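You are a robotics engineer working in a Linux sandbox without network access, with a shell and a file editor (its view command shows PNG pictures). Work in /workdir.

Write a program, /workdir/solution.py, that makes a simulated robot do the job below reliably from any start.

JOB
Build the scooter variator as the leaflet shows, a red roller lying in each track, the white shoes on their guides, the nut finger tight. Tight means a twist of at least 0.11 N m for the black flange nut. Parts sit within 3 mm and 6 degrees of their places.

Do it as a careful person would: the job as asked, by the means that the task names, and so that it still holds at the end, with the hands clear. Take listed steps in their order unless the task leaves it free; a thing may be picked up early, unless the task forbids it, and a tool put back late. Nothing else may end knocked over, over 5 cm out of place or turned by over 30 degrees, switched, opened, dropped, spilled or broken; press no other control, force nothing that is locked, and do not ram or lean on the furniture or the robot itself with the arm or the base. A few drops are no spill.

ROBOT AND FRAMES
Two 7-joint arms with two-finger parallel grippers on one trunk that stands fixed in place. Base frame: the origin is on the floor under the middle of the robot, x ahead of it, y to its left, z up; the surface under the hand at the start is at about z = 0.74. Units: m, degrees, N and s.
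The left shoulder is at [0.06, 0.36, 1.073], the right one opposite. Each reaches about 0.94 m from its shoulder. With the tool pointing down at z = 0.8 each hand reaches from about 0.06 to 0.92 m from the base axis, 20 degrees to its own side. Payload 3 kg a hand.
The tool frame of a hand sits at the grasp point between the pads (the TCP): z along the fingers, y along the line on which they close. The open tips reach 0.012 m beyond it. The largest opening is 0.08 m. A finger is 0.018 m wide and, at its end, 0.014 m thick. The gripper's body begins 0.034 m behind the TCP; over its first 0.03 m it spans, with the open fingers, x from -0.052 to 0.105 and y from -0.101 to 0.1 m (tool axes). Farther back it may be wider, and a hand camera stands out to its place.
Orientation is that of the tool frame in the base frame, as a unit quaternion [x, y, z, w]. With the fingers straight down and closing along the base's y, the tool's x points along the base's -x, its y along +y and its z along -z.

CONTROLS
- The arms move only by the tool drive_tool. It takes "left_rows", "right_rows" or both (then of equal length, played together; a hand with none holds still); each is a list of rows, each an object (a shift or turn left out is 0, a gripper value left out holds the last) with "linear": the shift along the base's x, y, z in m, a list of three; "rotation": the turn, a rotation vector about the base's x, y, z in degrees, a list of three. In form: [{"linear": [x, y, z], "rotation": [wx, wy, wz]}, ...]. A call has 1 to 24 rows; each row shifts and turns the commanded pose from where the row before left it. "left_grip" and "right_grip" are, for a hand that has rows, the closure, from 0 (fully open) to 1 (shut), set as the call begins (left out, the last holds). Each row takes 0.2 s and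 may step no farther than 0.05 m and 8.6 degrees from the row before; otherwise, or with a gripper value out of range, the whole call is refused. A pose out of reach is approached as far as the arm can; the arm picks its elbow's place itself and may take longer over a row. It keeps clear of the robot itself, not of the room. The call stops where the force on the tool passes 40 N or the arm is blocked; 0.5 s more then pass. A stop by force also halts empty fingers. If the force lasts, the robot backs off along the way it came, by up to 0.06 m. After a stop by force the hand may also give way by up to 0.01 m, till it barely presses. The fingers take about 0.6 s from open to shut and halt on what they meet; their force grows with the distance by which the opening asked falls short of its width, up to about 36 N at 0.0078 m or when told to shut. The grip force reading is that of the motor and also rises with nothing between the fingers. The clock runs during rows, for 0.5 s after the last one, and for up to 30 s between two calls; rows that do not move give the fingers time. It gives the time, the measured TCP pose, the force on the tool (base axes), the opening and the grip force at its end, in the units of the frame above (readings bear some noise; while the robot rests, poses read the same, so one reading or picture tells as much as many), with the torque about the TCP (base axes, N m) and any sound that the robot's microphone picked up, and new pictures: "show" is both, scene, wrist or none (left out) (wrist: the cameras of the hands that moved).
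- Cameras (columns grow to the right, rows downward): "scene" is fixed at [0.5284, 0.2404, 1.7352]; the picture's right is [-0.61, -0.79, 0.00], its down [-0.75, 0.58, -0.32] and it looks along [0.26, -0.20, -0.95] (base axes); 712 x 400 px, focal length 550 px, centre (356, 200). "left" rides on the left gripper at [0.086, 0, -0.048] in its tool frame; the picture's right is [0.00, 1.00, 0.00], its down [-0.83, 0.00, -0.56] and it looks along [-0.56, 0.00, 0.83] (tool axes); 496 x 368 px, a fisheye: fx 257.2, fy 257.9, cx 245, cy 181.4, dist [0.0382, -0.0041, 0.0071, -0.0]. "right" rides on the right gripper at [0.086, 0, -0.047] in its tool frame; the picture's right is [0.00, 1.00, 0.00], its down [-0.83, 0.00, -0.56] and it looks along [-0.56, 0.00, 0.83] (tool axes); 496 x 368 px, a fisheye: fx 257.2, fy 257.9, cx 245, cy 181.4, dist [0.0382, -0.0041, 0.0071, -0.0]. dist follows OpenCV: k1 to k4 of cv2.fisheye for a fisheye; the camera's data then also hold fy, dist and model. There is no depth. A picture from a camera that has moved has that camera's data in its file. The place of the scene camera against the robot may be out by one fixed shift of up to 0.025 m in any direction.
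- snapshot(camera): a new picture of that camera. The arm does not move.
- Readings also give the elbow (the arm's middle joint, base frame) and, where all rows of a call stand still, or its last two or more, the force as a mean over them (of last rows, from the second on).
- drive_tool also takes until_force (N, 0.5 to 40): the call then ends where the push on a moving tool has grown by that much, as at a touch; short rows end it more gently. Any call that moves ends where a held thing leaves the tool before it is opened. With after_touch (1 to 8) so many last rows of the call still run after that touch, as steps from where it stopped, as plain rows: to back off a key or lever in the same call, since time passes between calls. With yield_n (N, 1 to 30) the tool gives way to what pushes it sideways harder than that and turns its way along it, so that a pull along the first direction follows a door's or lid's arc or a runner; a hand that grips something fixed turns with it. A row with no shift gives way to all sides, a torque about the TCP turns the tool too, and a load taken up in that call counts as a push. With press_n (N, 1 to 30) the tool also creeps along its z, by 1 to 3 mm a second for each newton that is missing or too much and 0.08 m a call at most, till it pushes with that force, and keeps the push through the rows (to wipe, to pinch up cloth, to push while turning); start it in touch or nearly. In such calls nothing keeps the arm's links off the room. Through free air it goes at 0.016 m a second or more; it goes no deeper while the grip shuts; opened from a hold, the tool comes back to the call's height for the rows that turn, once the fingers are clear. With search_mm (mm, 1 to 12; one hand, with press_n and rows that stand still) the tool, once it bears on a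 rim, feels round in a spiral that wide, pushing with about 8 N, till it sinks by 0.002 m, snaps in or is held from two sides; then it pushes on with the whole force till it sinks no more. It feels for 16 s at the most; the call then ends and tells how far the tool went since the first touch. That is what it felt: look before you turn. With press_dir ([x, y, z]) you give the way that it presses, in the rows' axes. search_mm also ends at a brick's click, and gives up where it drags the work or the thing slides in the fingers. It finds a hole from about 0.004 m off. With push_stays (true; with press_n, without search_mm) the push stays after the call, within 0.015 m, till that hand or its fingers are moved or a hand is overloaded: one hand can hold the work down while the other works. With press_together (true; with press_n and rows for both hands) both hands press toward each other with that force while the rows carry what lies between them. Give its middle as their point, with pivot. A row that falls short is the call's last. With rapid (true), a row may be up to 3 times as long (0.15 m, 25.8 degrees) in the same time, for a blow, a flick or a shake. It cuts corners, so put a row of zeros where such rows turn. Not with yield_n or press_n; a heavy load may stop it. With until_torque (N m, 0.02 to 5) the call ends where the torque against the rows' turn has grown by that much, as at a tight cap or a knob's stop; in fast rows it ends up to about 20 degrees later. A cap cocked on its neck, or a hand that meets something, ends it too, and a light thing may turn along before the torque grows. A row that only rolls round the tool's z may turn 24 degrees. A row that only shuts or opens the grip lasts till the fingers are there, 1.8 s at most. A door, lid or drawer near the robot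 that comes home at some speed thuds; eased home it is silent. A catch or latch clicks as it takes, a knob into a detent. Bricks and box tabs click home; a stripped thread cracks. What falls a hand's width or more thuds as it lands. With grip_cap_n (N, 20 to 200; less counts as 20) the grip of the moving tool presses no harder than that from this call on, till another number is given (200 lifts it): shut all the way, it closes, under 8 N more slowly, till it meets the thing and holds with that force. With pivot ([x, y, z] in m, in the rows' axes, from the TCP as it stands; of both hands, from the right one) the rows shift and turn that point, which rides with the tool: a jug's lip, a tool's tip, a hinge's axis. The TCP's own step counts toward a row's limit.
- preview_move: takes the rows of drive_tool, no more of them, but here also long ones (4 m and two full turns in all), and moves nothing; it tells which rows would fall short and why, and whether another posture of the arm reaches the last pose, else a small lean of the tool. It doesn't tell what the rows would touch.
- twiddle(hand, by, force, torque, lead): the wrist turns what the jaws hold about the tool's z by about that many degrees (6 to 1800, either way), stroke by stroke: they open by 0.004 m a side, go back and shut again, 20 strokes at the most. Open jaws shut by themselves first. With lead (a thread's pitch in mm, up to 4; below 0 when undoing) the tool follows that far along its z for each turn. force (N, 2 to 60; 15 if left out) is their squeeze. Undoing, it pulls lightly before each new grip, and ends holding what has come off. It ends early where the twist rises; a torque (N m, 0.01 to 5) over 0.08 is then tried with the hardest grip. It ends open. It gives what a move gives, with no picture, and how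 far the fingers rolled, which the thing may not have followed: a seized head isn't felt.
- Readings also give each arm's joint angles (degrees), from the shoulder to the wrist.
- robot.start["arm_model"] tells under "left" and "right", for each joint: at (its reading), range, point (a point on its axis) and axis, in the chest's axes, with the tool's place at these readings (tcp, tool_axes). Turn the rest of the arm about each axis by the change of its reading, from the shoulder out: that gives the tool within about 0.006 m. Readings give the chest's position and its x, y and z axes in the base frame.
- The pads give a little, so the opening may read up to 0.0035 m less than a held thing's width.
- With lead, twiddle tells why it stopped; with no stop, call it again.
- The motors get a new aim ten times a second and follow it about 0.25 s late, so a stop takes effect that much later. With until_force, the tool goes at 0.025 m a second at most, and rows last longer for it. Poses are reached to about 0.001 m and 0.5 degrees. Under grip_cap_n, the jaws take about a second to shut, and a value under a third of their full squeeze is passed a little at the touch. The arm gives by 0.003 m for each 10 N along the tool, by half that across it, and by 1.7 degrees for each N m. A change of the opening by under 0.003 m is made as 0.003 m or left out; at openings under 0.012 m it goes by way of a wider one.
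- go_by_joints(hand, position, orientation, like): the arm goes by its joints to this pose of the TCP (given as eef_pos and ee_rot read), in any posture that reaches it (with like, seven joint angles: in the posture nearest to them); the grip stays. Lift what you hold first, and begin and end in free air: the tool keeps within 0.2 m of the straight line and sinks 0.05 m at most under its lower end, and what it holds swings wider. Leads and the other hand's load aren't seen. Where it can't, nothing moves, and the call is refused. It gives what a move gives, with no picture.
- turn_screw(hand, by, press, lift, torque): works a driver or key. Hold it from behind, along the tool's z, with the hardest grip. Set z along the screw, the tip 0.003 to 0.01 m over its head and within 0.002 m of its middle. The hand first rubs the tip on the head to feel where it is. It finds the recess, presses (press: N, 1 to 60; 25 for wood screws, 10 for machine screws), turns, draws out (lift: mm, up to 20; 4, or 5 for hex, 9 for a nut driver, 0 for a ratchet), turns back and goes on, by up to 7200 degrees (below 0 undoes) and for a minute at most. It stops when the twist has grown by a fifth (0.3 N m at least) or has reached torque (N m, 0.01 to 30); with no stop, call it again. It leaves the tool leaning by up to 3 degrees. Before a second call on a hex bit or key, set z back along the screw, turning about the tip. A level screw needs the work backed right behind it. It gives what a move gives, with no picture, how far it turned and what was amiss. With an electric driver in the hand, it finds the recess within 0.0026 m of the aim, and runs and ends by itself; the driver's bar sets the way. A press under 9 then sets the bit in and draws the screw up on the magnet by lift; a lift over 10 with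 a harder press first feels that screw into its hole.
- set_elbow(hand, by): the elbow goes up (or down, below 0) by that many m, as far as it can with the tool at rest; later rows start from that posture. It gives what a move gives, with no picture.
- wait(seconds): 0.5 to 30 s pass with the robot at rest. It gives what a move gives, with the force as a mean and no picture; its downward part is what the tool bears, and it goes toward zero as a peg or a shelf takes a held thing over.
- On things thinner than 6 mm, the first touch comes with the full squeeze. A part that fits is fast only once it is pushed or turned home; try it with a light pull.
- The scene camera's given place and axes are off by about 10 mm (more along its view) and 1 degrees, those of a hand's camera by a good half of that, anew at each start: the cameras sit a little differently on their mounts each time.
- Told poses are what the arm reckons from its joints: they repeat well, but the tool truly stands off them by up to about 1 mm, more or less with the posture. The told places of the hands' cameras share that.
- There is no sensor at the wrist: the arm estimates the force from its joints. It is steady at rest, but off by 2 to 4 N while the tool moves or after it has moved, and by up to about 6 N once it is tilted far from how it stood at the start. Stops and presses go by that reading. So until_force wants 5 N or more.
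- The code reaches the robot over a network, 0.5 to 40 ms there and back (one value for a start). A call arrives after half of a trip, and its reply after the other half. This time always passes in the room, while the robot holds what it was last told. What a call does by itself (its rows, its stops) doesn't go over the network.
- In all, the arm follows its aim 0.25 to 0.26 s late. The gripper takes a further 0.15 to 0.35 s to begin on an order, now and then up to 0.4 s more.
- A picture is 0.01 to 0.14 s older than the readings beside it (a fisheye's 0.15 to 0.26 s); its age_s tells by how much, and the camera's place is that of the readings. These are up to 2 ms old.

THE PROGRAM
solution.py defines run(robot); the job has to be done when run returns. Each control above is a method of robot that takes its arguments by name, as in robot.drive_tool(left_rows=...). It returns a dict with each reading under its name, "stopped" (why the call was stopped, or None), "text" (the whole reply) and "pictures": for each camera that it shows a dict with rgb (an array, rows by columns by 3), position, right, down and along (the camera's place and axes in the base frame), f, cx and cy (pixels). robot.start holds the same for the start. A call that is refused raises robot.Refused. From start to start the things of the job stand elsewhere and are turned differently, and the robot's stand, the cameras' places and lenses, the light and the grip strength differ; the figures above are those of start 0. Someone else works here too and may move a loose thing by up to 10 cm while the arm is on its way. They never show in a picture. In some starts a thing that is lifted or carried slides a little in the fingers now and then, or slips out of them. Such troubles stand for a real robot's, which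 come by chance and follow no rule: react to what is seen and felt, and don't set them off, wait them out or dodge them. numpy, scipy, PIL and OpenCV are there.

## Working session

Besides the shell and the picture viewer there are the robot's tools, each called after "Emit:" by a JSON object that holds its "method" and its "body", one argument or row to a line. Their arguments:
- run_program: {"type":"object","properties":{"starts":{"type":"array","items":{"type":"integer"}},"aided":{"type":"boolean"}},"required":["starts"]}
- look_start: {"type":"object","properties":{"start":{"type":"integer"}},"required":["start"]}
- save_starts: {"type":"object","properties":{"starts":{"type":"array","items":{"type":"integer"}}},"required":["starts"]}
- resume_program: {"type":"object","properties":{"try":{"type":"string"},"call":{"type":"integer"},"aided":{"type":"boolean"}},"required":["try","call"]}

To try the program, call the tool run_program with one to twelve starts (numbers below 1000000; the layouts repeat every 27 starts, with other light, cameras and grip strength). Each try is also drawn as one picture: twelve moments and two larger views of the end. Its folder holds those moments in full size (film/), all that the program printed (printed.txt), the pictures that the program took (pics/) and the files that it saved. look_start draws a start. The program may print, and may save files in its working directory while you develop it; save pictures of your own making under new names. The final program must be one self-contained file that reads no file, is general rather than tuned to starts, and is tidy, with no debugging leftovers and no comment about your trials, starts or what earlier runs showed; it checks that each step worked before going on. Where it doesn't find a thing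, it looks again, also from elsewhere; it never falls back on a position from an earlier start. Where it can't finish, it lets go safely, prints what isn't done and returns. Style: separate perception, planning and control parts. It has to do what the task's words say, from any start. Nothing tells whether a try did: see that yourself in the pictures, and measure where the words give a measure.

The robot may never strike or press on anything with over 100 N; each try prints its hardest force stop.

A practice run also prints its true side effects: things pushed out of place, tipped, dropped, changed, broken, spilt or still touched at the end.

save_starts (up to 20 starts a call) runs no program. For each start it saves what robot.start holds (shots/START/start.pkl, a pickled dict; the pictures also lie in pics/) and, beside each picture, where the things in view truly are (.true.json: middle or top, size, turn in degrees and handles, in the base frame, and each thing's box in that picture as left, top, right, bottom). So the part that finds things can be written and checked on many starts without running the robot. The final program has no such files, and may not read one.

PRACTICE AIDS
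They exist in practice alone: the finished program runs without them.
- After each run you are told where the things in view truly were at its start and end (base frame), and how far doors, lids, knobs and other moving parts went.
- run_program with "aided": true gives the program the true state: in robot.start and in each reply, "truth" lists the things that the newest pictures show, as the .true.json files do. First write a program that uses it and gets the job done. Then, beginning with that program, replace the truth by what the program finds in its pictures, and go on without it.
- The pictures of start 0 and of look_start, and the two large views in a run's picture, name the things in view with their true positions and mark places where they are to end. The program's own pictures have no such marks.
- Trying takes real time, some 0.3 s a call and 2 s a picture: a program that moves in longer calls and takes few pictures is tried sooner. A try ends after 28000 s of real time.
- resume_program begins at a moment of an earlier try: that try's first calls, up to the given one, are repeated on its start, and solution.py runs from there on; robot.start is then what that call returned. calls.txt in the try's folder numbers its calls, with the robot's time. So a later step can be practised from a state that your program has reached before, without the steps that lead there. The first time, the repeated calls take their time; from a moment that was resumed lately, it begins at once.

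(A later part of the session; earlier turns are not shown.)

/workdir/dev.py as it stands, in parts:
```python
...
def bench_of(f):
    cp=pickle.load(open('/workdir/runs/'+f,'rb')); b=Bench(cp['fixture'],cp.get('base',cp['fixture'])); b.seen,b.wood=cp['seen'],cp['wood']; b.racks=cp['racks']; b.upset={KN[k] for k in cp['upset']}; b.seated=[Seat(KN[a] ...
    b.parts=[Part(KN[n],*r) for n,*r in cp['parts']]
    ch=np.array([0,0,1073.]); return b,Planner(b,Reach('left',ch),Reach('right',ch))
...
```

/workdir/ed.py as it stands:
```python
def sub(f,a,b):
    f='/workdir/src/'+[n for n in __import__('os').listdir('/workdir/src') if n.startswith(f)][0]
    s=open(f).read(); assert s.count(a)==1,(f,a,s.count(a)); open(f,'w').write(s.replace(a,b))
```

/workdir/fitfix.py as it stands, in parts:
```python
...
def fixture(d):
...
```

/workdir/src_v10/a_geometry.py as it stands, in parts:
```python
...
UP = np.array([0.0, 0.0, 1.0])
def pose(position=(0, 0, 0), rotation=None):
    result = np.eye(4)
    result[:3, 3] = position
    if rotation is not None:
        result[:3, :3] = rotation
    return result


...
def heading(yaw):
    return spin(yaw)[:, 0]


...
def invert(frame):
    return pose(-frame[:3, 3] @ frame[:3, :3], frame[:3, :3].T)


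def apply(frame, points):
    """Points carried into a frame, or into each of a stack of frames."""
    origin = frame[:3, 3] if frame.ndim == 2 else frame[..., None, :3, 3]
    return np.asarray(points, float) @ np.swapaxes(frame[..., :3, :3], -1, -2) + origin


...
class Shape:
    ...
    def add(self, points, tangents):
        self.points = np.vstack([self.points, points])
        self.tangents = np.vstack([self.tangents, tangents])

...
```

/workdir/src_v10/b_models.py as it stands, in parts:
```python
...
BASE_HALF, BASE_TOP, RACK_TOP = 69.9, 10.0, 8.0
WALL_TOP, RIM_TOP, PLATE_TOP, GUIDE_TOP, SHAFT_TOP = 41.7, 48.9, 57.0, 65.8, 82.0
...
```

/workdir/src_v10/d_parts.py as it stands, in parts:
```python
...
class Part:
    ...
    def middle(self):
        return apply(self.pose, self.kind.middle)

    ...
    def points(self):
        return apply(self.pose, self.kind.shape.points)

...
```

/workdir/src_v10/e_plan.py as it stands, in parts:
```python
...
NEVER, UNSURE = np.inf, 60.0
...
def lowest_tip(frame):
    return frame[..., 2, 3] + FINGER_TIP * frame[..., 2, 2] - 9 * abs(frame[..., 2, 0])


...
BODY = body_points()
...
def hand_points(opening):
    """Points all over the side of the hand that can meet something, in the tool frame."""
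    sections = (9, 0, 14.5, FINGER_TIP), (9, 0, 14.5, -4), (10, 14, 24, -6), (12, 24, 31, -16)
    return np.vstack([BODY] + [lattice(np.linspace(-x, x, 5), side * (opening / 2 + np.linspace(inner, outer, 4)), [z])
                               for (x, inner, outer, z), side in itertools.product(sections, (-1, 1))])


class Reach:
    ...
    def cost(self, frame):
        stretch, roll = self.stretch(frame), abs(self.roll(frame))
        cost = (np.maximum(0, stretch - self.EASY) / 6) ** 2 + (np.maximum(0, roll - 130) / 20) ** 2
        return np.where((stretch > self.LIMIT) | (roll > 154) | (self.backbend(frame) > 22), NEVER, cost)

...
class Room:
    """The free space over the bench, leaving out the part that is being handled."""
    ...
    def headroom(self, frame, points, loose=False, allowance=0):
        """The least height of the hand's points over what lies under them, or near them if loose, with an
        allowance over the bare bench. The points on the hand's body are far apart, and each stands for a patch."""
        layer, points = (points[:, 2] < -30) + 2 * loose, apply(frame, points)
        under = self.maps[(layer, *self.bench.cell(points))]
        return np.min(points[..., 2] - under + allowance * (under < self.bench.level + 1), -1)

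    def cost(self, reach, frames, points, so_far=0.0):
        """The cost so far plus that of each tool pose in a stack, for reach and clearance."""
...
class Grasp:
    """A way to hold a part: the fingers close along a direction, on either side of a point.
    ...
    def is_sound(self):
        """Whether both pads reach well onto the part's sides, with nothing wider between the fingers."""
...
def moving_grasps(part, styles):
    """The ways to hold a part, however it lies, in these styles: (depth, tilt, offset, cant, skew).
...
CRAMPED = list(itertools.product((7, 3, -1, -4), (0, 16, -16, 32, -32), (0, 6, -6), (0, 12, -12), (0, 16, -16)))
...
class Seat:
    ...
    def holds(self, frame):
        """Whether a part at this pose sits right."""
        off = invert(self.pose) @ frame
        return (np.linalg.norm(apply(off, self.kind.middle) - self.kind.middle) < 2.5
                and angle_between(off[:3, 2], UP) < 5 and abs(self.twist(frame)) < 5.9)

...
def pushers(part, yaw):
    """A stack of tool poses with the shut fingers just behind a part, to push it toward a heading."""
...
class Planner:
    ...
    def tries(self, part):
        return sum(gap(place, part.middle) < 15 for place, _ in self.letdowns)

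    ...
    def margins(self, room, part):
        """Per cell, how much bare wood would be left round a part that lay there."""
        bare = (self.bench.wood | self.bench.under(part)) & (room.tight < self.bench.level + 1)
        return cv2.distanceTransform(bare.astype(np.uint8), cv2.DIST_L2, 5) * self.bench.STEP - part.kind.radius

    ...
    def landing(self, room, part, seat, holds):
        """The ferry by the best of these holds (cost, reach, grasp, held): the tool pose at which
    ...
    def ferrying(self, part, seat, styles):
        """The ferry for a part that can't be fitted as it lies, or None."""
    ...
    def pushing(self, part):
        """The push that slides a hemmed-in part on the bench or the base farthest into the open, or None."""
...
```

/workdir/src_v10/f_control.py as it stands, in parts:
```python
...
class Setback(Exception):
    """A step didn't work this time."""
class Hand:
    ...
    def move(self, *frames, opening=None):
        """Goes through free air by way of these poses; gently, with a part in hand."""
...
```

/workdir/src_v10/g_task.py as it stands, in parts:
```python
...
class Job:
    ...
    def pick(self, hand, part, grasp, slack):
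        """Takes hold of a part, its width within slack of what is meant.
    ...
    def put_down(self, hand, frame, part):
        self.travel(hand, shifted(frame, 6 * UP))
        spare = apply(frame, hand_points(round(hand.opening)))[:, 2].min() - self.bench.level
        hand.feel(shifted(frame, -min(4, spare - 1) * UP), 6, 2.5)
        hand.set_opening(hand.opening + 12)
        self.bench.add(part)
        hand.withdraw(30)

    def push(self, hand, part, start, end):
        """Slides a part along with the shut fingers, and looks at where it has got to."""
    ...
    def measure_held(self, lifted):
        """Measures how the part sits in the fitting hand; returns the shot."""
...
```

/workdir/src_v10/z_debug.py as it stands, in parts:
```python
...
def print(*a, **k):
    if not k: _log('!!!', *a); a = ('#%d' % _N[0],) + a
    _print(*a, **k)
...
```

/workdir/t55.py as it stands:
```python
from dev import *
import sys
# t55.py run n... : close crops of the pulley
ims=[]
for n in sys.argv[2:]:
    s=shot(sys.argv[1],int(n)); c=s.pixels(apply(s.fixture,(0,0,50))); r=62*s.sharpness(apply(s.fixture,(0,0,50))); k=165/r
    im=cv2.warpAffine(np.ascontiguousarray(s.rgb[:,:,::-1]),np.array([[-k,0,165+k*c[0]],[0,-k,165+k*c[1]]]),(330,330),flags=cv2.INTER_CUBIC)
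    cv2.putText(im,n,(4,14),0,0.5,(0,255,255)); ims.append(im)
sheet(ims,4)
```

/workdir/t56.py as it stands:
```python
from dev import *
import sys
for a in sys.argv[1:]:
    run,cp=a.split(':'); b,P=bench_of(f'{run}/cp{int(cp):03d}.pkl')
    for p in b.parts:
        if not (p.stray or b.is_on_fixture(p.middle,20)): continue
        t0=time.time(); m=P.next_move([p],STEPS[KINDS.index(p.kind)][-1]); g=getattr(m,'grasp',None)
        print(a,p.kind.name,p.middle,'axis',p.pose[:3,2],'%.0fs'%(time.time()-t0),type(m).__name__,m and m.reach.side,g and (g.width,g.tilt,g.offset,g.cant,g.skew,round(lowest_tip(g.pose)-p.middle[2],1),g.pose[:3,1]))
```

```bash
cd /workdir; cat src/d_parts.py
```

```text
# ======================================================================================
# Perception: loose parts
# ======================================================================================

FAIR_MATCH, SEAT_MATCH, SURE_MATCH, CLEAR_MATCH, PLAIN_MATCH = 0.42, 0.5, 0.55, 0.62, 0.72
TINTS = ("none", "hand", "wood", "blue", "gold", "red", "grey")
LEANING = -1


def chroma(image):
    """Logarithms of red and of blue over green, which hardly change with the light."""
    logs = np.log(cv2.GaussianBlur(image, (0, 0), 0.8) + 8)
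    return logs[..., [0, 2]] - logs[..., [1]]


def wood_chroma(shots, fixture):
    """The bench's colour as this camera shows it, taken from a ring round the fixture."""
    ring = apply(fixture, [radius * heading(yaw) for radius in (105, 115, 125) for yaw in range(0, 360, 4)])
    samples = []
    for shot in shots:
        columns, rows = np.rint(shot.pixels(ring[shot.sees(ring)])).astype(int).T
        samples.append(chroma(shot.image)[rows, columns])
    samples = np.vstack(samples)
    return np.median(samples[samples[:, 0] - samples[:, 1] > 0.25], 0)


@functools.lru_cache(maxsize=4)
def tints(shot):
    """Masks of the colour classes in a shot."""
    red, blue = np.moveaxis(chroma(shot.image) - shot.wood, -1, 0)
    return {"red": red > 0.3, "gold": (red + 0.3 * blue < -0.08) & (blue < 0.03) | (blue < -0.22) & (red < 0.15),
            "grey": (blue > 0.16) & (red < 0.02) & (red > -0.5) & ~is_blue(shot.image),
            "wood": (np.abs(red + 0.3 * blue) < 0.06) & (np.abs(blue) < 0.15)}


def silhouette(shot, points, grow=0):
    """Mask of the convex outline of these points."""
    mask = np.zeros(shot.rgb.shape[:2], np.uint8)
    hull = cv2.convexHull(np.rint(np.clip(shot.pixels(points), -2000, 2000)).astype(np.int32))
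    cv2.fillConvexPoly(mask, hull, 1)
    if grow:
        cv2.polylines(mask, [hull], True, 1, 2 * grow)
    return mask > 0


def solids(bodies):
    """(corner points, colour class) of all that makes up these posed shapes, lowest first."""
    found = [(apply(frame, points), tint) for shape, frame in bodies for points, tint in shape.solids]
    return sorted(found, key=lambda solid: (solid[1] == "hand", solid[0][:, 2].max()))


@functools.lru_cache(maxsize=4)
def foreseen(shot):
    """For each colour class, the mask of where known things show it."""
    labels = np.zeros(shot.rgb.shape[:2], int)
    for points, tint in solids(shot.blockers):
        if shot.inside(shot.pixels(points), -40).any():
            labels[silhouette(shot, points, 2)] = TINTS.index(tint)
    return {tint: labels == k for k, tint in enumerate(TINTS)}


def opened(mask, width):
    """The mask without what is narrower than this."""
    return cv2.morphologyEx(mask.astype(np.uint8), cv2.MORPH_OPEN, np.ones((width, width))) > 0


def changes(shot, before, distance=160):
    """Mask of where a shot differs from an earlier one from about the same place, in more than its shading."""
    new, old = (np.log(cv2.GaussianBlur(picture.image, (0, 0), 0.8) + 15) for picture in (shot, before))
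    rays = shot.rays(np.indices(new.shape[1::-1]).T)
    source = before.pixels(apply(shot.camera, distance * rays)).astype(np.float32)
    old = cv2.remap(old, source[..., 0], source[..., 1], cv2.INTER_LINEAR, borderMode=cv2.BORDER_REPLICATE)
    shading = cv2.medianBlur(np.clip(128 + 100 * (new - old).mean(-1), 0, 255).astype(np.uint8), 121)
    new -= (shading[..., None] - 128.0) / 100
    beyond = np.maximum(new - cv2.dilate(old, np.ones((3, 3))), cv2.erode(old, np.ones((3, 3))) - new).max(-1)
    return opened(~opened(beyond <= 0.12, 5), 4)


def patches(mask):
    """(middle pixel, mask) of each patch in a mask, largest first."""
    count, labels, stats, centres = cv2.connectedComponentsWithStats(opened(mask, 2).astype(np.uint8))
    for label in sorted(range(1, count), key=lambda label: -stats[label, cv2.CC_STAT_AREA]):
        if stats[label, cv2.CC_STAT_AREA] >= 15:
            yield centres[label], labels == label


def triangulate(shots, pixel, mask, heights):
    """The point at a pixel of the first shot, at the height at which the second shows a patch of a mask there."""
    places = np.array([shots[0].on_plane(pixel, height * UP) for height in heights])
    misses = [np.linalg.norm(shots[1].pixels(places) - middle, axis=1) / patch.sum() ** 0.5 for middle, patch in patches(mask)]
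    return places[np.min(misses + [np.full(len(places), 1.0)], 0).argmin()]


class Part:
    """A part at rest: its pose, which of its kind's rests that is (or LEANING), and how well it was seen.
    A stray is one that has fallen on or against the fixture."""

    def __init__(self, kind, frame, rest=0, score=1.0, stray=False):
        self.kind, self.pose, self.rest, self.score, self.stray = kind, frame, rest, score, stray

    @property
    def middle(self):
        return apply(self.pose, self.kind.middle)

    @property
    def points(self):
        return apply(self.pose, self.kind.shape.points)

    @property
    def anchor(self):
        """The point at which its colour shows. A standing sleeve mirrors the bench but for its top."""
        return self.middle + (21 * UP if self.kind is SLEEVE and self.rest == 0 else 0)


def showing(shot, part):
    """(rows, columns) of pixels in which a part would show, and what share of it that is."""
    rows, columns = np.nonzero(silhouette(shot, part.points))
    rows, columns = rows[::1 + len(rows) // 600], columns[::1 + len(rows) // 600]
    toward = (shot.camera[:3, 3] - part.middle) / np.linalg.norm(shot.camera[:3, 3] - part.middle)
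    front = part.middle + 0.6 * np.max((part.points - part.middle) @ toward) * toward
    seen = shot.sees(shot.on_plane(np.c_[columns, rows], front, toward), part.kind.shape)
    return (rows[seen], columns[seen]), seen.sum() / max(len(seen), 40)


def colour_fits(shot, part):
    """Whether the picture has the part's colour where it would show."""
    masks, (pixels, share) = tints(shot), showing(shot, part)
    if share < 0.5:
        return False
    around = masks["wood"] & ~silhouette(shot, part.points) & foreseen(shot)["none"]
    close = around & silhouette(shot, part.points, 12)
    if around.any():
        red, _, blue = (shot.image[pixels] / np.median(shot.image[close if close.sum() > 30 else around], 0)).T
        if part.kind is SHOE and np.percentile(blue, 90) < 1.7:
            return False
        if part.kind is NUT and np.any(np.percentile(red, (15, 85)) > (0.6, 1.15)):
            return False
    if part.kind is PLATE:
        return np.mean(~masks["wood"][pixels]) > 0.6 and np.mean(masks["gold"][pixels]) > 0.2
    return np.mean(masks[part.kind.tint][pixels]) > (0.08 if part.kind is SLEEVE else 0.3)


def stands_free(shot, part):
    """Whether bare wood shows round the part, so that it is no piece of something unknown and larger."""
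    ring = silhouette(shot, part.points, 6) & ~silhouette(shot, part.points, 2) & foreseen(shot)["none"]
    return np.sum(tints(shot)["wood"] & ring) >= 0.55 * ring.sum() - 10


def agreement(shots, shape, frame, span=0):
    return np.mean([shot.match(shape, frame, span)[0] or 0.0 for shot in shots])


def best_match(shots, shape, frames, span=0):
    return max(frames, key=lambda frame: agreement(shots, shape, frame, span))


def best_turn(shots, frame, yaws):
    """The plate's pose, turned by the one of these angles that suits its notches and its ramps best."""
    return max((frame @ pose(rotation=spin(yaw)) for yaw in yaws),
               key=lambda turned: agreement(shots, PLATE.shape, turned) + agreement(shots, RAMPS, turned) / 2)


def settle(shots, part):
    """The part refitted to the shots, as it lies: free to slide and turn on its level, or to lean."""
    shots, shape, frame = [shot.for_kind(part.kind) for shot in shots], part.kind.shape, part.pose
    if part.rest != LEANING:
        freedom = [4, 4, 0.2, FIXED, FIXED, 6 if part.kind.rests[part.rest][1] else FIXED]
    elif len(shots) == 1:
        freedom = [4, 4, 1, 6, 6, 6]
    else:
        freedom, ray = [4, 4, 4, 6, 6, 6], shots[-1].camera[:3, 3] - part.middle
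        frame = best_match(shots[:1], shape, [shifted(frame, step * ray / ray[2]) for step in range(-14, 15, 2)], 1)
    for reaches in ((16, 12, 8), (6, 4)) if part.kind is PLATE and part.rest == LEANING else ():
        frame = refine(shots, shape, frame, pose(apply(frame, part.kind.middle)), freedom, reaches)
        frame = best_turn(shots, frame, range(0, 120, 2))
    frame = refine(shots, shape, frame, pose(apply(frame, part.kind.middle)), freedom)
    return Part(part.kind, frame, part.rest, agreement(shots, shape, frame, int(len(shots) > 2)))


def attitudes(kind, rest):
    """Poses of a part that lies this way on a level through the origin, or leans with its middle there."""
    if rest == LEANING:
        angles, step, skip = (range(4, 75, 10), 15, 14) if kind is PLATE else ((12, 24, 38), 60, 2)
        leans = [pose(rotation=turn(angle * heading(yaw))) for angle in angles for yaw in range(0, 360, step)]
        frames = [lean @ frame for k in range(len(kind.rests)) for frame in attitudes(kind, k)[::skip] for lean in leans]
        return [shifted(frame, -apply(frame, kind.middle)) for frame in frames]
    frame, symmetry = kind.rests[rest]
    return [pose(rotation=spin(yaw)) @ frame for yaw in np.arange(0, symmetry or 1, min(12, 200 / kind.radius))]


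def readings(shots, pixel, kind, rest, level):
    """The parts of this kind, lying this way on a level, that would explain the last shot round a pixel."""
    shot, guesses = shots[-1], []
    for frame in attitudes(kind, rest):
        anchor = Part(kind, frame, rest).anchor
        guesses.append(shifted(frame, shot.on_plane(pixel, anchor + level * UP) - anchor))
    span = int(shot.sharpness(guesses[0][:3, 3]) * (20 if kind is PLATE or kind is SLEEVE and rest else 11)) + 2
    frames = [frame for score, frame in scan(shot.for_kind(kind), kind.shape, guesses, span, kind.middle)
              if score > (0.1 if rest == LEANING else 0.25)]
    if len(shots) > 2:
        frames = sorted(frames[:40], key=lambda frame: -agreement(shots, kind.shape, frame, 4))
    for frame in frames[:8 if rest == LEANING else 3]:
        part = settle(shots, Part(kind, frame, rest))
        if part.score > FAIR_MATCH and colour_fits(shot, part):
            part.score -= 0.15 * (kind.tint == "grey" and not stands_free(shot, part))
            yield part


def in_hand(shot, kind, expected, lifted):
    """The pose of a held part in the tool frame, and how well it fits.

    One picture hardly tells depth. Before the part is lifted its height is known, which tells how far
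    it sits toward the camera; afterwards, what changes is put down to sliding along the fingers."""
    shots = [shot.for_kind(kind)]
    axes, start = shot.hand @ pose((0, 0, 7)), shot.hand @ expected
    score = functools.partial(agreement, shots, kind.shape)

    def best_of(slides, freedom):
        tried = [axes @ pose((x, 0, z), turn((0, swivel, 0))) @ invert(axes) @ start for x, z, swivel in slides]
        fits = [refine(shots, kind.shape, frame, axes, freedom) for frame in sorted(tried, key=score)[-3:]]
        return max(fits, key=lambda frame: score(frame) - 0.01 * np.linalg.norm(frame[:3, 3] - start[:3, 3]))

    if not lifted:
        best = best_of(lattice(np.arange(-3, 3.1, 0.5), [0], [0]), [0.8, 0.25, 0.1, 0.3, 0.5, 0.7])
    else:
        best = refine(shots, kind.shape, start, axes, [0.15, 0.25, 0.15, 0.3, 0.3, 0.7])
        if score(best) < PLAIN_MATCH:
            slid = best_of(lattice((-2, 0, 2), np.arange(-4, 10.1, 0.5), range(-24, 25, 4)), [0.3, 0.25, 2, 0.4, 3, 0.7])
            best = slid if score(slid) > score(best) + 0.1 else best
    if kind is PLATE:
        best = refine(shots, kind.shape, best_turn(shots, best, range(-15, 16)), axes, [0.15, 0.25, 0.15, 0.3, 0.3, 0.7])
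    return invert(shot.hand) @ best, score(best)


def on_shaft(shots, fixture):
    """The nut as far as it has come down the shaft. It takes a slanting shot to tell that."""
    tried = [fixture @ pose((0, 0, z), spin(yaw)) for z in np.arange(67, SHAFT_TOP + 2) for yaw in range(0, 60, 6)]
    frame = best_match(shots, NUT.shape, tried, 1)
    frame = refine(shots, NUT.shape, frame, frame, [0.2, 0.2, 1.5, FIXED, FIXED, 5])
    return Part(NUT, frame, score=min(agreement([shot], NUT.shape, frame) for shot in shots))


def red_overlap(shot, part):
    """How well the red in a shot fills a roller's outline without spilling over it; None if it is hidden."""
    pixels, share = showing(shot, part)
    red, outline = tints(shot)["red"], silhouette(shot, part.points, 3)
    spill = red & silhouette(shot, part.points, 9) & ~outline & ~foreseen(shot)["red"]
    return np.mean(red[pixels]) - 4 * spill.sum() / outline.sum() if share > 0.6 else None


def hub_is_filled(shot, sleeve):
    """Whether a shot from above shows the sleeve's bright top, where an empty hub has a dark gap."""
    def brightness(radius, z):
        ring = apply(sleeve.pose, [radius * heading(yaw) + z * UP for yaw in range(0, 360, 5)])
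        columns, rows = np.rint(shot.pixels(ring)).astype(int).T
        return np.median(shot.image[rows, columns].mean(-1))

    return brightness(10, 20.6) > 0.7 * brightness(15, 12.1)


def on_seat(shots, kind, frame):
    """The part that should be at this pose, or has stuck on its way there, refitted to the shots;
    the first is the steepest."""
    if kind is not ROLLER:
        frame = best_match(shots, kind.shape, [shifted(frame, rise * UP) for rise in range(-1, 13)])
    if kind is PLATE:
        frame = best_turn(shots, frame, range(-6, 7))
    part = Part(kind, refine([shot.for_kind(kind) for shot in shots], kind.shape, frame, pose(apply(frame, kind.middle)),
                             [0.6, 0.6, 0.6, 0.7, 0.7, 2]))
    scores = [red_overlap(shot, part) if kind is ROLLER else shot.match(kind.shape, part.pose)[0] for shot in shots]
    part.score = np.mean([score for score in scores if score is not None] or [0.0])
    part.score *= kind is not SLEEVE or hub_is_filled(shots[0], part)
    return part


def rack_under(shot, pixel, level):
    """The pose of the rack on which the roller at this pixel lies, or None."""
    spot = shot.on_plane(pixel, (level + RACK_TOP + 9) * UP) - (RACK_TOP + 9) * UP
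    tried = [pose(spot + along * heading(yaw), spin(yaw)) for yaw in range(0, 180, 3) for along in range(-60, 61, 15)]
    fits = [refine([shot], RACK, frame, frame, [3, 3, FIXED, FIXED, FIXED, 2])
            for _, frame in scan(shot, RACK, tried, int(11 * shot.sharpness(spot)), RACK_TOP * UP)[:4]]
    fits = [frame for frame in fits if agreement([shot], RACK, frame) > 0.3]
    return best_match([shot], RACK, fits) if fits else None


# ======================================================================================
# Perception: the bench
# ======================================================================================


class Bench:
    """What is known of the bench: the fixture, the racks, the bare wood, the loose parts and the filled
    seats. upset holds the kinds of which a part may have fallen or been knocked."""

    STEP, HALF, LEAN = 2.0, 540.0, 1.9

    def __init__(self, fixture, base):
        self.fixture, self.base, self.level = fixture, base, fixture[2, 3]
        self.shape = fixture_shape(bearing((invert(fixture) @ base)[:3, 0]))
        self.racks, self.parts, self.seated, self.upset = [], [], [], set()
        ticks = np.arange(-self.HALF, self.HALF + self.STEP, self.STEP)
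        self.cells = fixture[:3, 3] + np.stack([*np.meshgrid(ticks, ticks, indexing="ij"), np.zeros((len(ticks),) * 2)], -1)
        self.seen, self.wood = np.zeros((2, len(ticks), len(ticks)), bool)

    def cell(self, points):
        index = np.rint((np.asarray(points)[..., :2] - self.cells[0, 0, :2]) / self.STEP).astype(int)
        return tuple(np.moveaxis(np.clip(index, 0, len(self.cells) - 1), -1, 0))

    def distances(self, point):
        return np.hypot(self.cells[:, :1, 0] - point[0], self.cells[:1, :, 1] - point[1])

    def spread(self, values, by):
        """Per cell, the largest of the values within this distance."""
        size = 2 * round(by / self.STEP) + 1
        return cv2.dilate(values, cv2.getStructuringElement(cv2.MORPH_ELLIPSE if by < 16 else cv2.MORPH_RECT, (size, size)))

    def is_on_fixture(self, point, margin=0):
        return np.abs(apply(invert(self.base), point)[:2]).max() < BASE_HALF + margin

    def may_lie_there(self, part):
        """Whether a part is beside the fixture, or may have fallen onto its base."""
        on_base = part.middle[2] < self.level + BASE_TOP + 25 and gap(part.middle, self.fixture[:3, 3]) > 50
        return not self.is_on_fixture(part.middle) or on_base and part.kind in self.upset and part.score > SEAT_MATCH

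    def hides(self, points, eye):
        """Which of these points the fixture hides from an eye."""
        return self.shape.hides(apply(invert(self.fixture), points), apply(invert(self.fixture), eye))

    def of_kind(self, kind):
        return [part for part in self.parts if part.kind is kind]

    def loose_kinds(self, tint):
        """The kinds of this colour of which not all parts are seated."""
        return [kind for kind in KINDS if kind.tint == tint and sum(seat.kind is kind for seat in self.seated) < kind.count]

    def bodies(self):
        """(shape, pose) of all that stays in its place."""
        return ([(self.shape, self.fixture)] + [(RACK, frame) for frame in self.racks]
                + [(seat.kind.shape, self.fixture @ seat.pose) for seat in self.seated])

    def relief(self, bodies):
        """Per cell, the height of these posed shapes over the bench."""
        heights = np.zeros(self.wood.shape, np.float32)
        for points, _ in solids(bodies):
            corners = np.rint(16 * (points[:, 1::-1] - self.cells[0, 0, 1::-1]) / self.STEP).astype(np.int32)
            cv2.fillConvexPoly(heights, cv2.convexHull(corners), points[:, 2].max() - self.level, shift=4)
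        return heights

    def top(self):
        """The cells of the bench top: those within the outline of all the wood seen."""
        mask = np.zeros(self.wood.shape, np.uint8)
        if self.wood.any():
            cv2.fillConvexPoly(mask, cv2.convexHull(cv2.findNonZero(self.wood.astype(np.uint8))), 1)
        return mask > 0

    def inland(self, radius):
        """Per cell, how far it lies within the bare wood; a hole that a part of this radius explains counts as wood."""
        def distance_from(mask):
            return cv2.distanceTransform((~mask).astype(np.uint8), cv2.DIST_L2, 5) * self.STEP

        beyond = distance_from(self.wood | (self.relief(self.bodies()) > 0)) > radius + 16
        beyond[[0, -1]] = beyond[:, [0, -1]] = True
        return np.maximum(distance_from(beyond) - radius - 16, 0)

    def under(self, part):
        """The cells that a part hides, or may hide in a slanting view."""
        return self.top() & (self.distances(part.middle) < part.kind.radius + 20)

    def heights(self, without=None):
        """Per cell, the height over the bench of the known things, and that of the unknown ones.
        Whatever stands behind the bare wood is taken for a leaflet that leans back."""
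        known = self.relief(self.bodies() + [(part.kind.shape, part.pose) for part in self.parts if part is not without])
        explained = (self.spread(known, 20) > 0) | (without is not None and self.under(without))
        foreign = opened(self.seen & self.top() & ~self.wood & ~explained, 11)
        back = np.where(self.wood | (known > 0), self.cells[..., 0], -np.inf).max(0)
        back = np.where(back > self.fixture[0, 3] + BASE_HALF, back, np.inf)
        back = sliding_window_view(np.pad(back, 2, "edge"), 5).min(-1)
        behind = self.cells[..., 0] - back
        return known, np.where(behind > 0, 8 + self.LEAN * behind, 35.0 * foreign).astype(np.float32)

    def take(self, part):
        """Notes that a part has been lifted off."""
        self.parts.remove(part)
        self.wood |= self.under(part) & (self.cells[..., 0] < part.middle[0] + part.kind.radius)

    def add(self, part):
        """Notes a part, unless one that was seen better stands in its place."""
        rivals = [other for other in self.parts
                  if gap(other.middle, part.middle) < 0.6 * (other.kind.radius + part.kind.radius)]
        if all(part.score >= other.score for other in rivals):
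            self.parts = [other for other in self.parts if other not in rivals] + [part]

    def supports(self, shot, pixel, height):
        """The levels on which something can lie that shows at this pixel, at a height over its support."""
        relief = self.relief(self.bodies())
        return [self.level + top for top in (0, RACK_TOP, BASE_TOP, WALL_TOP, RIM_TOP, PLATE_TOP) if np.any(
            abs(relief[self.distances(shot.on_plane(pixel, (self.level + top + height) * UP)) < 8] - top) < 0.5)]

    def identify(self, shots, pixel, kinds, middles=()):
        """The part that best explains the last shot round a pixel, and agrees with the others; or None.
        Unless its kind has been upset, a part counts as tipped over only where that fits far better.
        middles are the heights at which the middle of a leaning part is to be tried, if known."""
        found, floor = [(FAIR_MATCH, None)], self.level + self.relief(self.bodies())

        def consider(kind, rest, doubt):
            height = Part(kind, attitudes(kind, max(rest, 0))[0], rest).anchor[2]
            levels = self.supports(shots[-1], pixel, height)
            for level in levels if rest != LEANING else middles or [level + min(height, 12) + 3 for level in levels]:
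                found.extend((part.score - doubt + 0.02 * (level > self.level), part)
                             for part in readings(shots, pixel, kind, rest, level)
                             if np.mean(part.points[:, 2] < floor[self.cell(part.points)] - 3) < 0.12)

        def best():
            return max(found, key=lambda item: item[0])

        for kind in kinds:
            consider(kind, 0, 0)
        for kind in kinds:
            for rest in range(1, len(kind.rests)) if best()[0] < PLAIN_MATCH or kind in self.upset else ():
                consider(kind, rest, 0.02 if kind in self.upset else 0.2)
        for kind in kinds:
            if best()[0] < CLEAR_MATCH and kind in self.upset and shots[-1].sharpness(shots[-1].on_plane(pixel, self.level * UP)) > 1:
                consider(kind, LEANING, 0.12)
        return best()[1]

    def find_racks(self, shot):
        for pixel, _ in patches(tints(shot)["red"]):
            place = shot.on_plane(pixel, (self.level + RACK_TOP + 9) * UP)
            if shot.sharpness(place) > 0.6 and self.inland(20)[self.cell(place)] > 10 and not self.relief(self.bodies())[self.cell(place)]:
                self.racks += [frame for frame in [rack_under(shot, pixel, self.level)] if frame is not None]

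    def map_wood(self, shot):
        pixels = shot.pixels(self.cells)
        rays = self.cells - shot.camera[:3, 3]
        fresh = shot.inside(pixels, 3) & (-rays[..., 2] > 0.4 * np.linalg.norm(rays, axis=-1))
        columns, rows = np.rint(pixels[fresh]).astype(int).T
        bare, free = np.zeros_like(fresh), foreseen(shot)["none"] | foreseen(shot)["wood"]
        bare[fresh] = (tints(shot)["wood"] & free)[rows, columns]
        fresh[fresh] = free[rows, columns]
        count, labels, stats, _ = cv2.connectedComponentsWithStats(opened(bare, 6).astype(np.uint8))
        self.wood |= (labels > 0) & (stats[labels, cv2.CC_STAT_AREA] > (90 / self.STEP) ** 2)
        self.seen |= fresh

    def observe(self, shot):
        """Takes in a shot: maps the wood, forgets the parts that are gone and looks for new ones."""
        self.map_wood(shot)
        hidden = foreseen(shot)["hand"].copy()
        for part in sorted(self.parts, key=lambda part: np.linalg.norm(part.middle - shot.camera[:3, 3])):
            outline = silhouette(shot, part.points)
            in_view = showing(shot, part)[1] > 0.9 and (outline & hidden).sum() < 0.1 * outline.sum()
            if in_view and shot.sharpness(part.middle) > 0.6 and not (part.stray or colour_fits(shot, part)):
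                self.parts.remove(part)
            elif part.score > CLEAR_MATCH:
                hidden |= silhouette(shot, part.points, 3)
        for tint in ("gold", "red", "grey"):
            kinds, left = self.loose_kinds(tint), tints(shot)[tint] & (foreseen(shot)["none"] | foreseen(shot)["wood"])
            if self.upset.intersection(kinds):
                left |= opened(tints(shot)[tint] & (left | foreseen(shot)["blue"]), 6)
            hidden |= self._search(shot, left & ~hidden, kinds)

    def compare(self, shots, earlier, kind):
        """Notes the strays of this kind that have come since the earlier shots.
        The first shot is from above, the second from the side."""
        self.parts = [part for part in self.parts if not part.stray]
        known = self.parts + [Part(kind, self.fixture @ seat.pose) for seat in self.seated if seat.kind is kind]
        shots, masks = [shot.among(self.bodies()) for shot in shots], []
        for shot, before in zip(shots, earlier):
            explained = [foreseen(shot)["hand"], foreseen(shot)["none"] & tints(shot)["wood"]]
            explained += [silhouette(shot, part.points, 3) for part in known]
            masks.append((changes(shot, before) if kind.tint == "grey" else tints(shot)[kind.tint]) & ~np.any(explained, 0))
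        for pixel, patch in patches(masks[0]):
            place = triangulate(shots, pixel, masks[1], self.level + np.arange(4, 100))
            if self.is_on_fixture(place, kind.radius) and patch.sum() > 0.3 * (kind.radius * shots[0].sharpness(place)) ** 2:
                masked = [shot.within(mask) for shot, mask in zip(shots, masks)]
                part = self.identify(masked[::-1], pixel, [kind], [place[2] - 4, place[2] + 4])
                if part is not None:
                    part.stray = True
                    self.add(part)

    def _search(self, shot, left, kinds):
        """Notes the parts that the patches of a mask belong to; returns the mask of these parts."""
        taken, inland = np.zeros_like(left), self.inland(max([kind.radius for kind in kinds] + [0]))
        for pixel, patch in patches(left):
            place = shot.on_plane(pixel, (self.level + 10) * UP)
            area = np.sum(patch & ~taken) / shot.sharpness(place) ** 2
            likely = [kind for kind in kinds if 0.3 < area / kind.radius ** 2 < 10]
            if not likely or shot.sharpness(place) < 0.6 or inland[self.cell(place)] == 0:
                continue
            part = self.identify([shot], pixel, likely)
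            if part and inland[self.cell(part.middle)] > 5 and self.may_lie_there(part):
                self.add(part)
                taken |= silhouette(shot, part.points, 3)
                if np.sum(patch & taken) >= 15:
                    taken |= self._search(shot, patch & ~taken, kinds)
        return taken
```

```bash
cd /workdir; ls runs/044_start63/s1[6-9]*.pkl; python t55.py 044_start63 172 175 232 235; cat > t57.py <<'E'
from dev import *
b,P=bench_of('044_start63/cp175.pkl')
print(b.fixture[:3,3],[(s.kind.name,s.yaw) for s in b.seated])
for p in b.parts:
    if not p.stray: continue
    print(p.kind.name,p.rest,apply(invert(b.fixture),p.middle),(invert(b.fixture)@p.pose)[:3,2],p.score)
    room=Room(b,p); gs=moving_grasps(p,CRAMPED); print(len(gs))
    hs=[(room.headroom(g.pose,hand_points(g.opening)),room.headroom(g.pose,hand_points(g.width+4)),g) for g in gs]
    for h,h2,g in sorted(hs,key=lambda t:-t[0])[:8]: print('%.1f %.1f'%(h,h2),g.width,g.tilt,g.offset,g.cant,g.skew,round(lowest_tip(g.pose)-p.middle[2],1),P.fitter.cost(g.pose))
E
python t57.py
```

```text
runs/044_start63/s160.pkl
runs/044_start63/s164.pkl
runs/044_start63/s171.pkl
runs/044_start63/s173.pkl
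runs/044_start63/s175.pkl
runs/044_start63/s177.pkl
runs/044_start63/s179.pkl
runs/044_start63/s181.pkl
runs/044_start63/s183.pkl
runs/044_start63/s187.pkl
runs/044_start63/s189.pkl
runs/044_start63/s191.pkl
[784.89  59.71 740.24] [('sleeve', 0), ('roller', 30)]
roller -1 [ 2.02 38.15 49.39] [ 0.25  0.84 -0.48] 0.7128786444664001
1204
0.3 -0.8 14 -16 0 -12 -16 4.1 0.0
0.3 -0.8 14 -16 0 -12 -16 4.1 0.0
0.3 -0.8 14 -16 0 -12 -16 4.1 0.0
0.3 -0.8 14 -16 0 -12 -16 4.1 0.0
0.3 -0.8 14 16 0 12 -16 4.1 0.5616887084907894
0.3 -0.8 14 16 0 12 -16 4.1 0.5616887084907894
0.3 -0.8 14 16 0 12 -16 4.1 0.5616887084907894
0.3 -0.8 14 16 0 12 -16 4.1 0.5616887084907894Traceback (most recent call last):
  File "/workdir/t55.py", line 6, in <module>
    s=shot(sys.argv[1],int(n)); c=s.pixels(apply(s.fixture,(0,0,50))); r=62*s.sharpness(apply(s.fixture,(0,0,50))); k=165/r
  File "/workdir/dev.py", line 22, in shot
    d=pickle.load(open(f,'rb')); s=Shot(d['pic'],d['hand'],d['opening'],d['mount'],d['wood']); s.d=d; s.fixture=d['fixture']; s.kind=KN.get(d['kind']); s.held=d['held']
                  ~~~~^^^^^^^^
FileNotFoundError: [Errno 2] No such file or directory: '/workdir/runs/044_start63/s172.pkl'
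```

```bash
cd /workdir; python t55.py 044_start63 164 171 173 175
```

```text
(no output)
```

View /workdir/tmp/a.png

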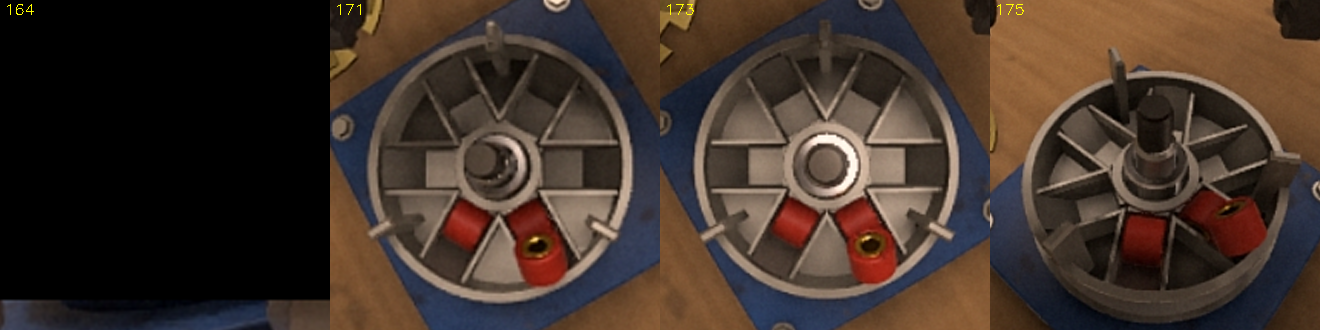

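```bash
cd /workdir; cat > t57.py <<'E'
from dev import *
import sys
for f in sys.argv[1:]:
  b,P=bench_of(f)
  for p in b.parts:
    if not p.stray: continue
    print(f,p.kind.name,p.rest,apply(invert(b.fixture),p.middle),(invert(b.fixture)@p.pose)[:3,2],p.score)
    room=Room(b,p); gs=[]
    heights=p.points[:,2]
    for directions,width,height in p.kind.pinches:
        point=apply(p.pose,height*UP)
        for closing,(depth,*style) in itertools.product(np.array(directions)@p.pose[:3,:3].T,itertools.product((3,-1,-4),(0,16,-16,32,-32),(0,6,-6),(0,12,-12),(0,16,-16,30,-30))):
            tips=max(-depth,heights.min()+2.8+(width/2+21)*abs(closing[2])-point[2])
            if abs(closing[2])<(0.55 if len(directions)<6 else 0.2) and point[2]+tips<heights.max()-4: gs.append(Grasp(p,closing,width,point,tips,*style))
    gs=[g for g in gs if g.is_sound()]
    hs=[(room.headroom(g.pose,hand_points(g.opening)),room.headroom(g.pose,hand_points(g.width+6)),room.headroom(g.pose,hand_points(g.width-1)),g) for g in gs]
    seen=set()
    for h,h2,h3,g in sorted(hs,key=lambda t:-min(t[:3])):
        if (g.width,abs(g.skew)) in seen: continue
        seen.add((g.width,abs(g.skew))); print('  %.1f %.1f %.1f'%(h,h2,h3),g.width,g.tilt,g.offset,g.cant,g.skew,round(lowest_tip(g.pose)-p.middle[2],1),P.fitter.cost(g.pose))
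E
python t57.py 044_start63/cp175.pkl 044_start63/cp295.pkl
```

```text
044_start63/cp175.pkl roller -1 [ 2.02 38.15 49.39] [ 0.25  0.84 -0.48] 0.7128786444664001
  0.3 0.3 -0.1 14 -16 0 -12 -16 4.1 0.0
  -0.5 0.1 -0.3 14 -16 0 -12 -30 4.1 0.0
  -1.4 -0.9 0.1 14 0 -6 -12 0 4.3 0.0
  -2.3 -1.9 -2.1 18 0 0 0 -30 -3.0 0.044944562117463754
  -2.9 -2.9 -2.9 18 -16 0 0 -16 -3.0 0.0
  -11.8 -11.3 -12.2 18 16 -6 -12 0 -2.9 inf
044_start63/cp295.pkl roller -1 [-0.18 37.53 48.47] [0.02 0.47 0.88] 0.8086250126361847
  0.7 0.8 0.7 18 16 0 -12 30 0.6 inf
  -1.7 -1.1 -0.5 18 0 6 -12 -16 0.8 1.0114475402708982
  -9.7 -9.4 -10.0 18 0 -6 0 0 4.0 inf
```

```bash
cd /workdir; cat > p1.py <<'E'
from ed import sub
sub('e','''    """The free space over the bench, leaving out the part that is being handled."""

    def __init__(self, bench, without=None):
        self.bench = bench
''','''    """The free space over the bench, leaving out the part that is being handled.
    The hand is to stay CLEARANCE over things, and may come closer by give at a cost."""

    CLEARANCE = 1.5

    def __init__(self, bench, without=None, give=0):
        self.bench, self.give = bench, give
''')
sub('e','''    def cost(self, reach, frames, points, so_far=0.0):
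''','''    def crowding(self, frames, points):
        lack = np.maximum(0, self.CLEARANCE - self.headroom(frames, points))
        return np.where(lack > self.give, NEVER, 5 * lack)

    def cost(self, reach, frames, points, so_far=0.0):
''')
sub('e','costs[left] += np.where(self.headroom(frames[left], points) < 1.5, NEVER, 0)','costs[left] += self.crowding(frames[left], points)')
sub('e','costs[left] += np.where(self.headroom(frames[left], hand_points(max(0, opening - 13))) < 1.5, NEVER, 0)','costs[left] += self.crowding(frames[left], hand_points(max(0, opening - 13)))')
sub('e','def ferrying(self, part, seat, styles):','def ferrying(self, part, seat, styles, give=0):')
sub('e','''        room, grasps, holds = Room(self.bench, part), moving_grasps(part, styles), {}''','''        room, grasps, holds = Room(self.bench, part, give), moving_grasps(part, styles), {}''')
sub('e','''        return self.landing(room, part, seat, holds.values())''','''        return self.landing(Room(self.bench, part), part, seat, holds.values())''')
sub('e','self.ferrying(part, seat, CRAMPED))','self.ferrying(part, seat, CRAMPED, 3))')
sub('e','(7, 3, -1, -4), (0, 16, -16, 32, -32)','(7, 3, 1, -1, -4), (0, 16, -16, 32, -32)')
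sub('e','''        point, is_round = apply(part.pose, height * UP), len(directions) > 6
''','''        point = apply(part.pose, height * UP)
''')
sub('e',''' and not (is_round and any(style[3:])):''',''' and not (len(directions) > 6 and any(style[3:])):''')
E
python p1.py; python t56.py 044_start63:175 044_start63:235 044_start63:295 044_start63:330 044_start63:400
```

```text
044_start63:175 roller [786.9   97.85 789.63] axis [ 0.25  0.84 -0.48] 6s Ferry left (14, -16, 0, -12, -16, np.float64(4.1), array([ 0.51,  0.81, -0.29]))
044_start63:235 roller [784.63  96.24 788.81] axis [-0.02 -0.7  -0.71] 1s NoneType None None
044_start63:295 roller [784.7   97.23 788.7 ] axis [0.02 0.47 0.88] 6s Ferry left (18, 0, 6, -12, 0, np.float64(0.7), array([-0.89,  0.46, -0.01]))
044_start63:330 roller [781.85  97.74 790.91] axis [1.   0.05 0.  ] 1s NoneType None None
044_start63:400 roller [784.71  97.34 788.79] axis [0.01 0.46 0.89] 6s Ferry left (18, 0, 6, -12, 0, np.float64(0.7), array([-0.89,  0.46, -0.01]))
```

```bash
cd /workdir; cat > p1.py <<'E'
from ed import sub
sub('e','''def pushers(part, yaw):
    """A stack of tool poses with the shut fingers just behind a part, to push it toward a heading."""''','''def pushers(part, yaw, bottom):
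    """A stack of tool poses with the shut fingers just behind a part and over a level, to push it toward a heading."""''')
sub('e','''    fingers, (bottom, top) = hand_points(0)[len(BODY):], np.percentile(part.points[:, 2], (0, 100))''','''    fingers, top = hand_points(0)[len(BODY):], part.points[:, 2].max()''')
sub('e','''        """The push that slides a hemmed-in part on the bench or the base farthest into the open, or None."""
        bench, room, bottom = self.bench, Room(self.bench, part), part.points[:, 2].min()
        margin, best = self.margins(room, part), (NEVER, None)
''','''        """The push that slides a hemmed-in part farthest into the open, or None."""
        bench, room, bottom = self.bench, Room(self.bench, part), part.points[:, 2].min()
        margin, best = self.margins(room, part), (NEVER, None)
        if bottom > bench.level + BASE_TOP + 3:
            bottom = max(bottom, bench.level + RIM_TOP)
''')
sub('e','''(25, 50, 80)) if bottom < bench.level + BASE_TOP + 3 else ():''','''(25, 50, 80)) if part.points[:, 2].max() > bottom + 4 else ():''')
sub('e','starts = pushers(part, yaw)','starts = pushers(part, yaw, bottom)')
sub('e','''                    or self.tries(part) < 2 and self.pushing(part) or self.ferrying(part, seat, CRAMPED, 3))''','''                    or self.ferrying(part, seat, CRAMPED, 3) or self.pushing(part))''')
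sub('g','''            if isinstance(move, Push):
                self.push(hand, move.part, move.start, move.end)
            elif isinstance(move, Ferry):
                if self.pick(hand, move.part, move.grasp, 7):
                    self.put_down(hand, move.release, move.landed)
            elif self.pick(hand, move.part, move.grasp, 1.6):
                self.measure_held(lifted=False)
                return
''','''            if isinstance(move, Push):
                self.push(hand, move.part, move.start, move.end)
            elif isinstance(move, Ferry):
                if self.pick(hand, move.part, move.grasp, 7):
                    self.put_down(hand, move.release, move.landed)
            elif self.pick(hand, move.part, move.grasp, 1.6):
                self.measure_held(lifted=False)
                return
            if move.part.stray:
                raise Setback(f"a {seat.kind.name} had to be cleared from the fixture")
''')
E
python p1.py; cat >> t56.py <<'E'
        if isinstance(m,Push): print('   push',m.start[:3,3]-b.fixture[:3,3],m.end[:3,3]-m.start[:3,3],m.start[:3,2])
E
python t56.py 044_start63:175 044_start63:235 044_start63:295 044_start63:330
```

```text
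044_start63:175 roller [786.9   97.85 789.63] axis [ 0.25  0.84 -0.48] 6s Ferry left (14, -16, 0, -12, -16, np.float64(4.1), array([ 0.51,  0.81, -0.29]))
044_start63:235 roller [784.63  96.24 788.81] axis [-0.02 -0.7  -0.71] 1s Push left None
   push [-17.98   9.43  66.88] [42.5  73.61  0.  ] [ 0.26 -0.   -0.97]
044_start63:295 roller [784.7   97.23 788.7 ] axis [0.02 0.47 0.88] 6s Ferry left (18, 0, 6, -12, 0, np.float64(0.7), array([-0.89,  0.46, -0.01]))
044_start63:330 roller [781.85  97.74 790.91] axis [1.   0.05 0.  ] 1s Push left None
   push [-20.71  11.02  66.88] [42.5  73.61  0.  ] [ 0.26 -0.   -0.97]
```

```bash
cd /workdir; sed -i 's/had to be cleared from the fixture/had strayed onto the fixture/' src/g_task.py; python build.py "{'cp':'runs/044_start63/cp235.pkl','upto':2,'attempts':0}"
```

```text
2437 lines
```

Emit:
{"method": "resume_program", "body": {
  "try": "044_start63",
  "call": 235,
  "aided": true
}}

```text
start 63: the program ran to its end; ended at 837 s after 162 calls; force stops 0; side effects: none; picture: runs/046_start63/film.png
truly, at the start (base frame, m): pulley sleeve middle [0.662, -0.08, 0.761], turned -66.0 degrees; ramp plate middle [0.838, -0.074, 0.747], turned -93.0 degrees; red roller weight middle [0.755, 0.38, 0.757], turned -90.0 degrees; red roller weight middle [0.749, 0.306, 0.757], turned -90.0 degrees; red roller weight middle [0.755, 0.28, 0.757], turned -90.0 degrees; red roller weight middle [0.853, 0.358, 0.757], turned -90.0 degrees; red roller weight middle [0.855, 0.33, 0.757], turned -90.0 degrees; red roller weight middle [0.855, 0.28, 0.757], turned -90.0 degrees; white guide shoe middle [0.891, -0.186, 0.749], turned -5.0 degrees; white guide shoe middle [0.649, -0.201, 0.749], turned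 13.0 degrees; white guide shoe middle [0.77, -0.168, 0.749], turned -23.0 degrees; black flange nut middle [0.812, -0.278, 0.746], turned -117.0 degrees; black damper rubber middle [0.685, -0.492, 0.754], turned -90.0 degrees
truly, at the end (base frame, m): pulley sleeve middle [0.785, 0.06, 0.773], turned -47.0 degrees; ramp plate middle [0.838, -0.074, 0.747], turned -93.0 degrees; red roller weight middle [0.807, 0.073, 0.778], turned -150.0 degrees; red roller weight middle [0.762, 0.047, 0.778], turned -150.0 degrees; red roller weight middle [0.785, 0.086, 0.778], turned -90.0 degrees; red roller weight middle [0.808, 0.047, 0.778], turned -30.0 degrees; red roller weight middle [0.785, 0.034, 0.778], turned -90.0 degrees; red roller weight middle [0.763, 0.073, 0.778], turned -30.0 degrees; white guide shoe middle [0.891, -0.186, 0.749], turned -5.0 degrees; white guide shoe middle [0.649, -0.201, 0.749], turned 13.0 degrees; white guide shoe middle [0.77, -0.168, 0.749], turned -23.0 degrees; black flange nut middle [0.812, -0.278, 0.746], turned -117.0 degrees; black damper rubber middle [0.685, -0.492, 0.754], turned -90.0 degrees; black damper rubber middle [0.685, -0.577, 0.754], turned -90.0 degrees; black damper rubber middle [0.81, -0.492, 0.754], turned -90.0 degrees; black damper rubber middle [0.81, -0.577, 0.754], turned -90.0 degrees
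#244 Setback: a roller had strayed onto the fixture.
#260 Setback: a roller had strayed onto the fixture.
#396 The variator is built and its nut is tight.
```

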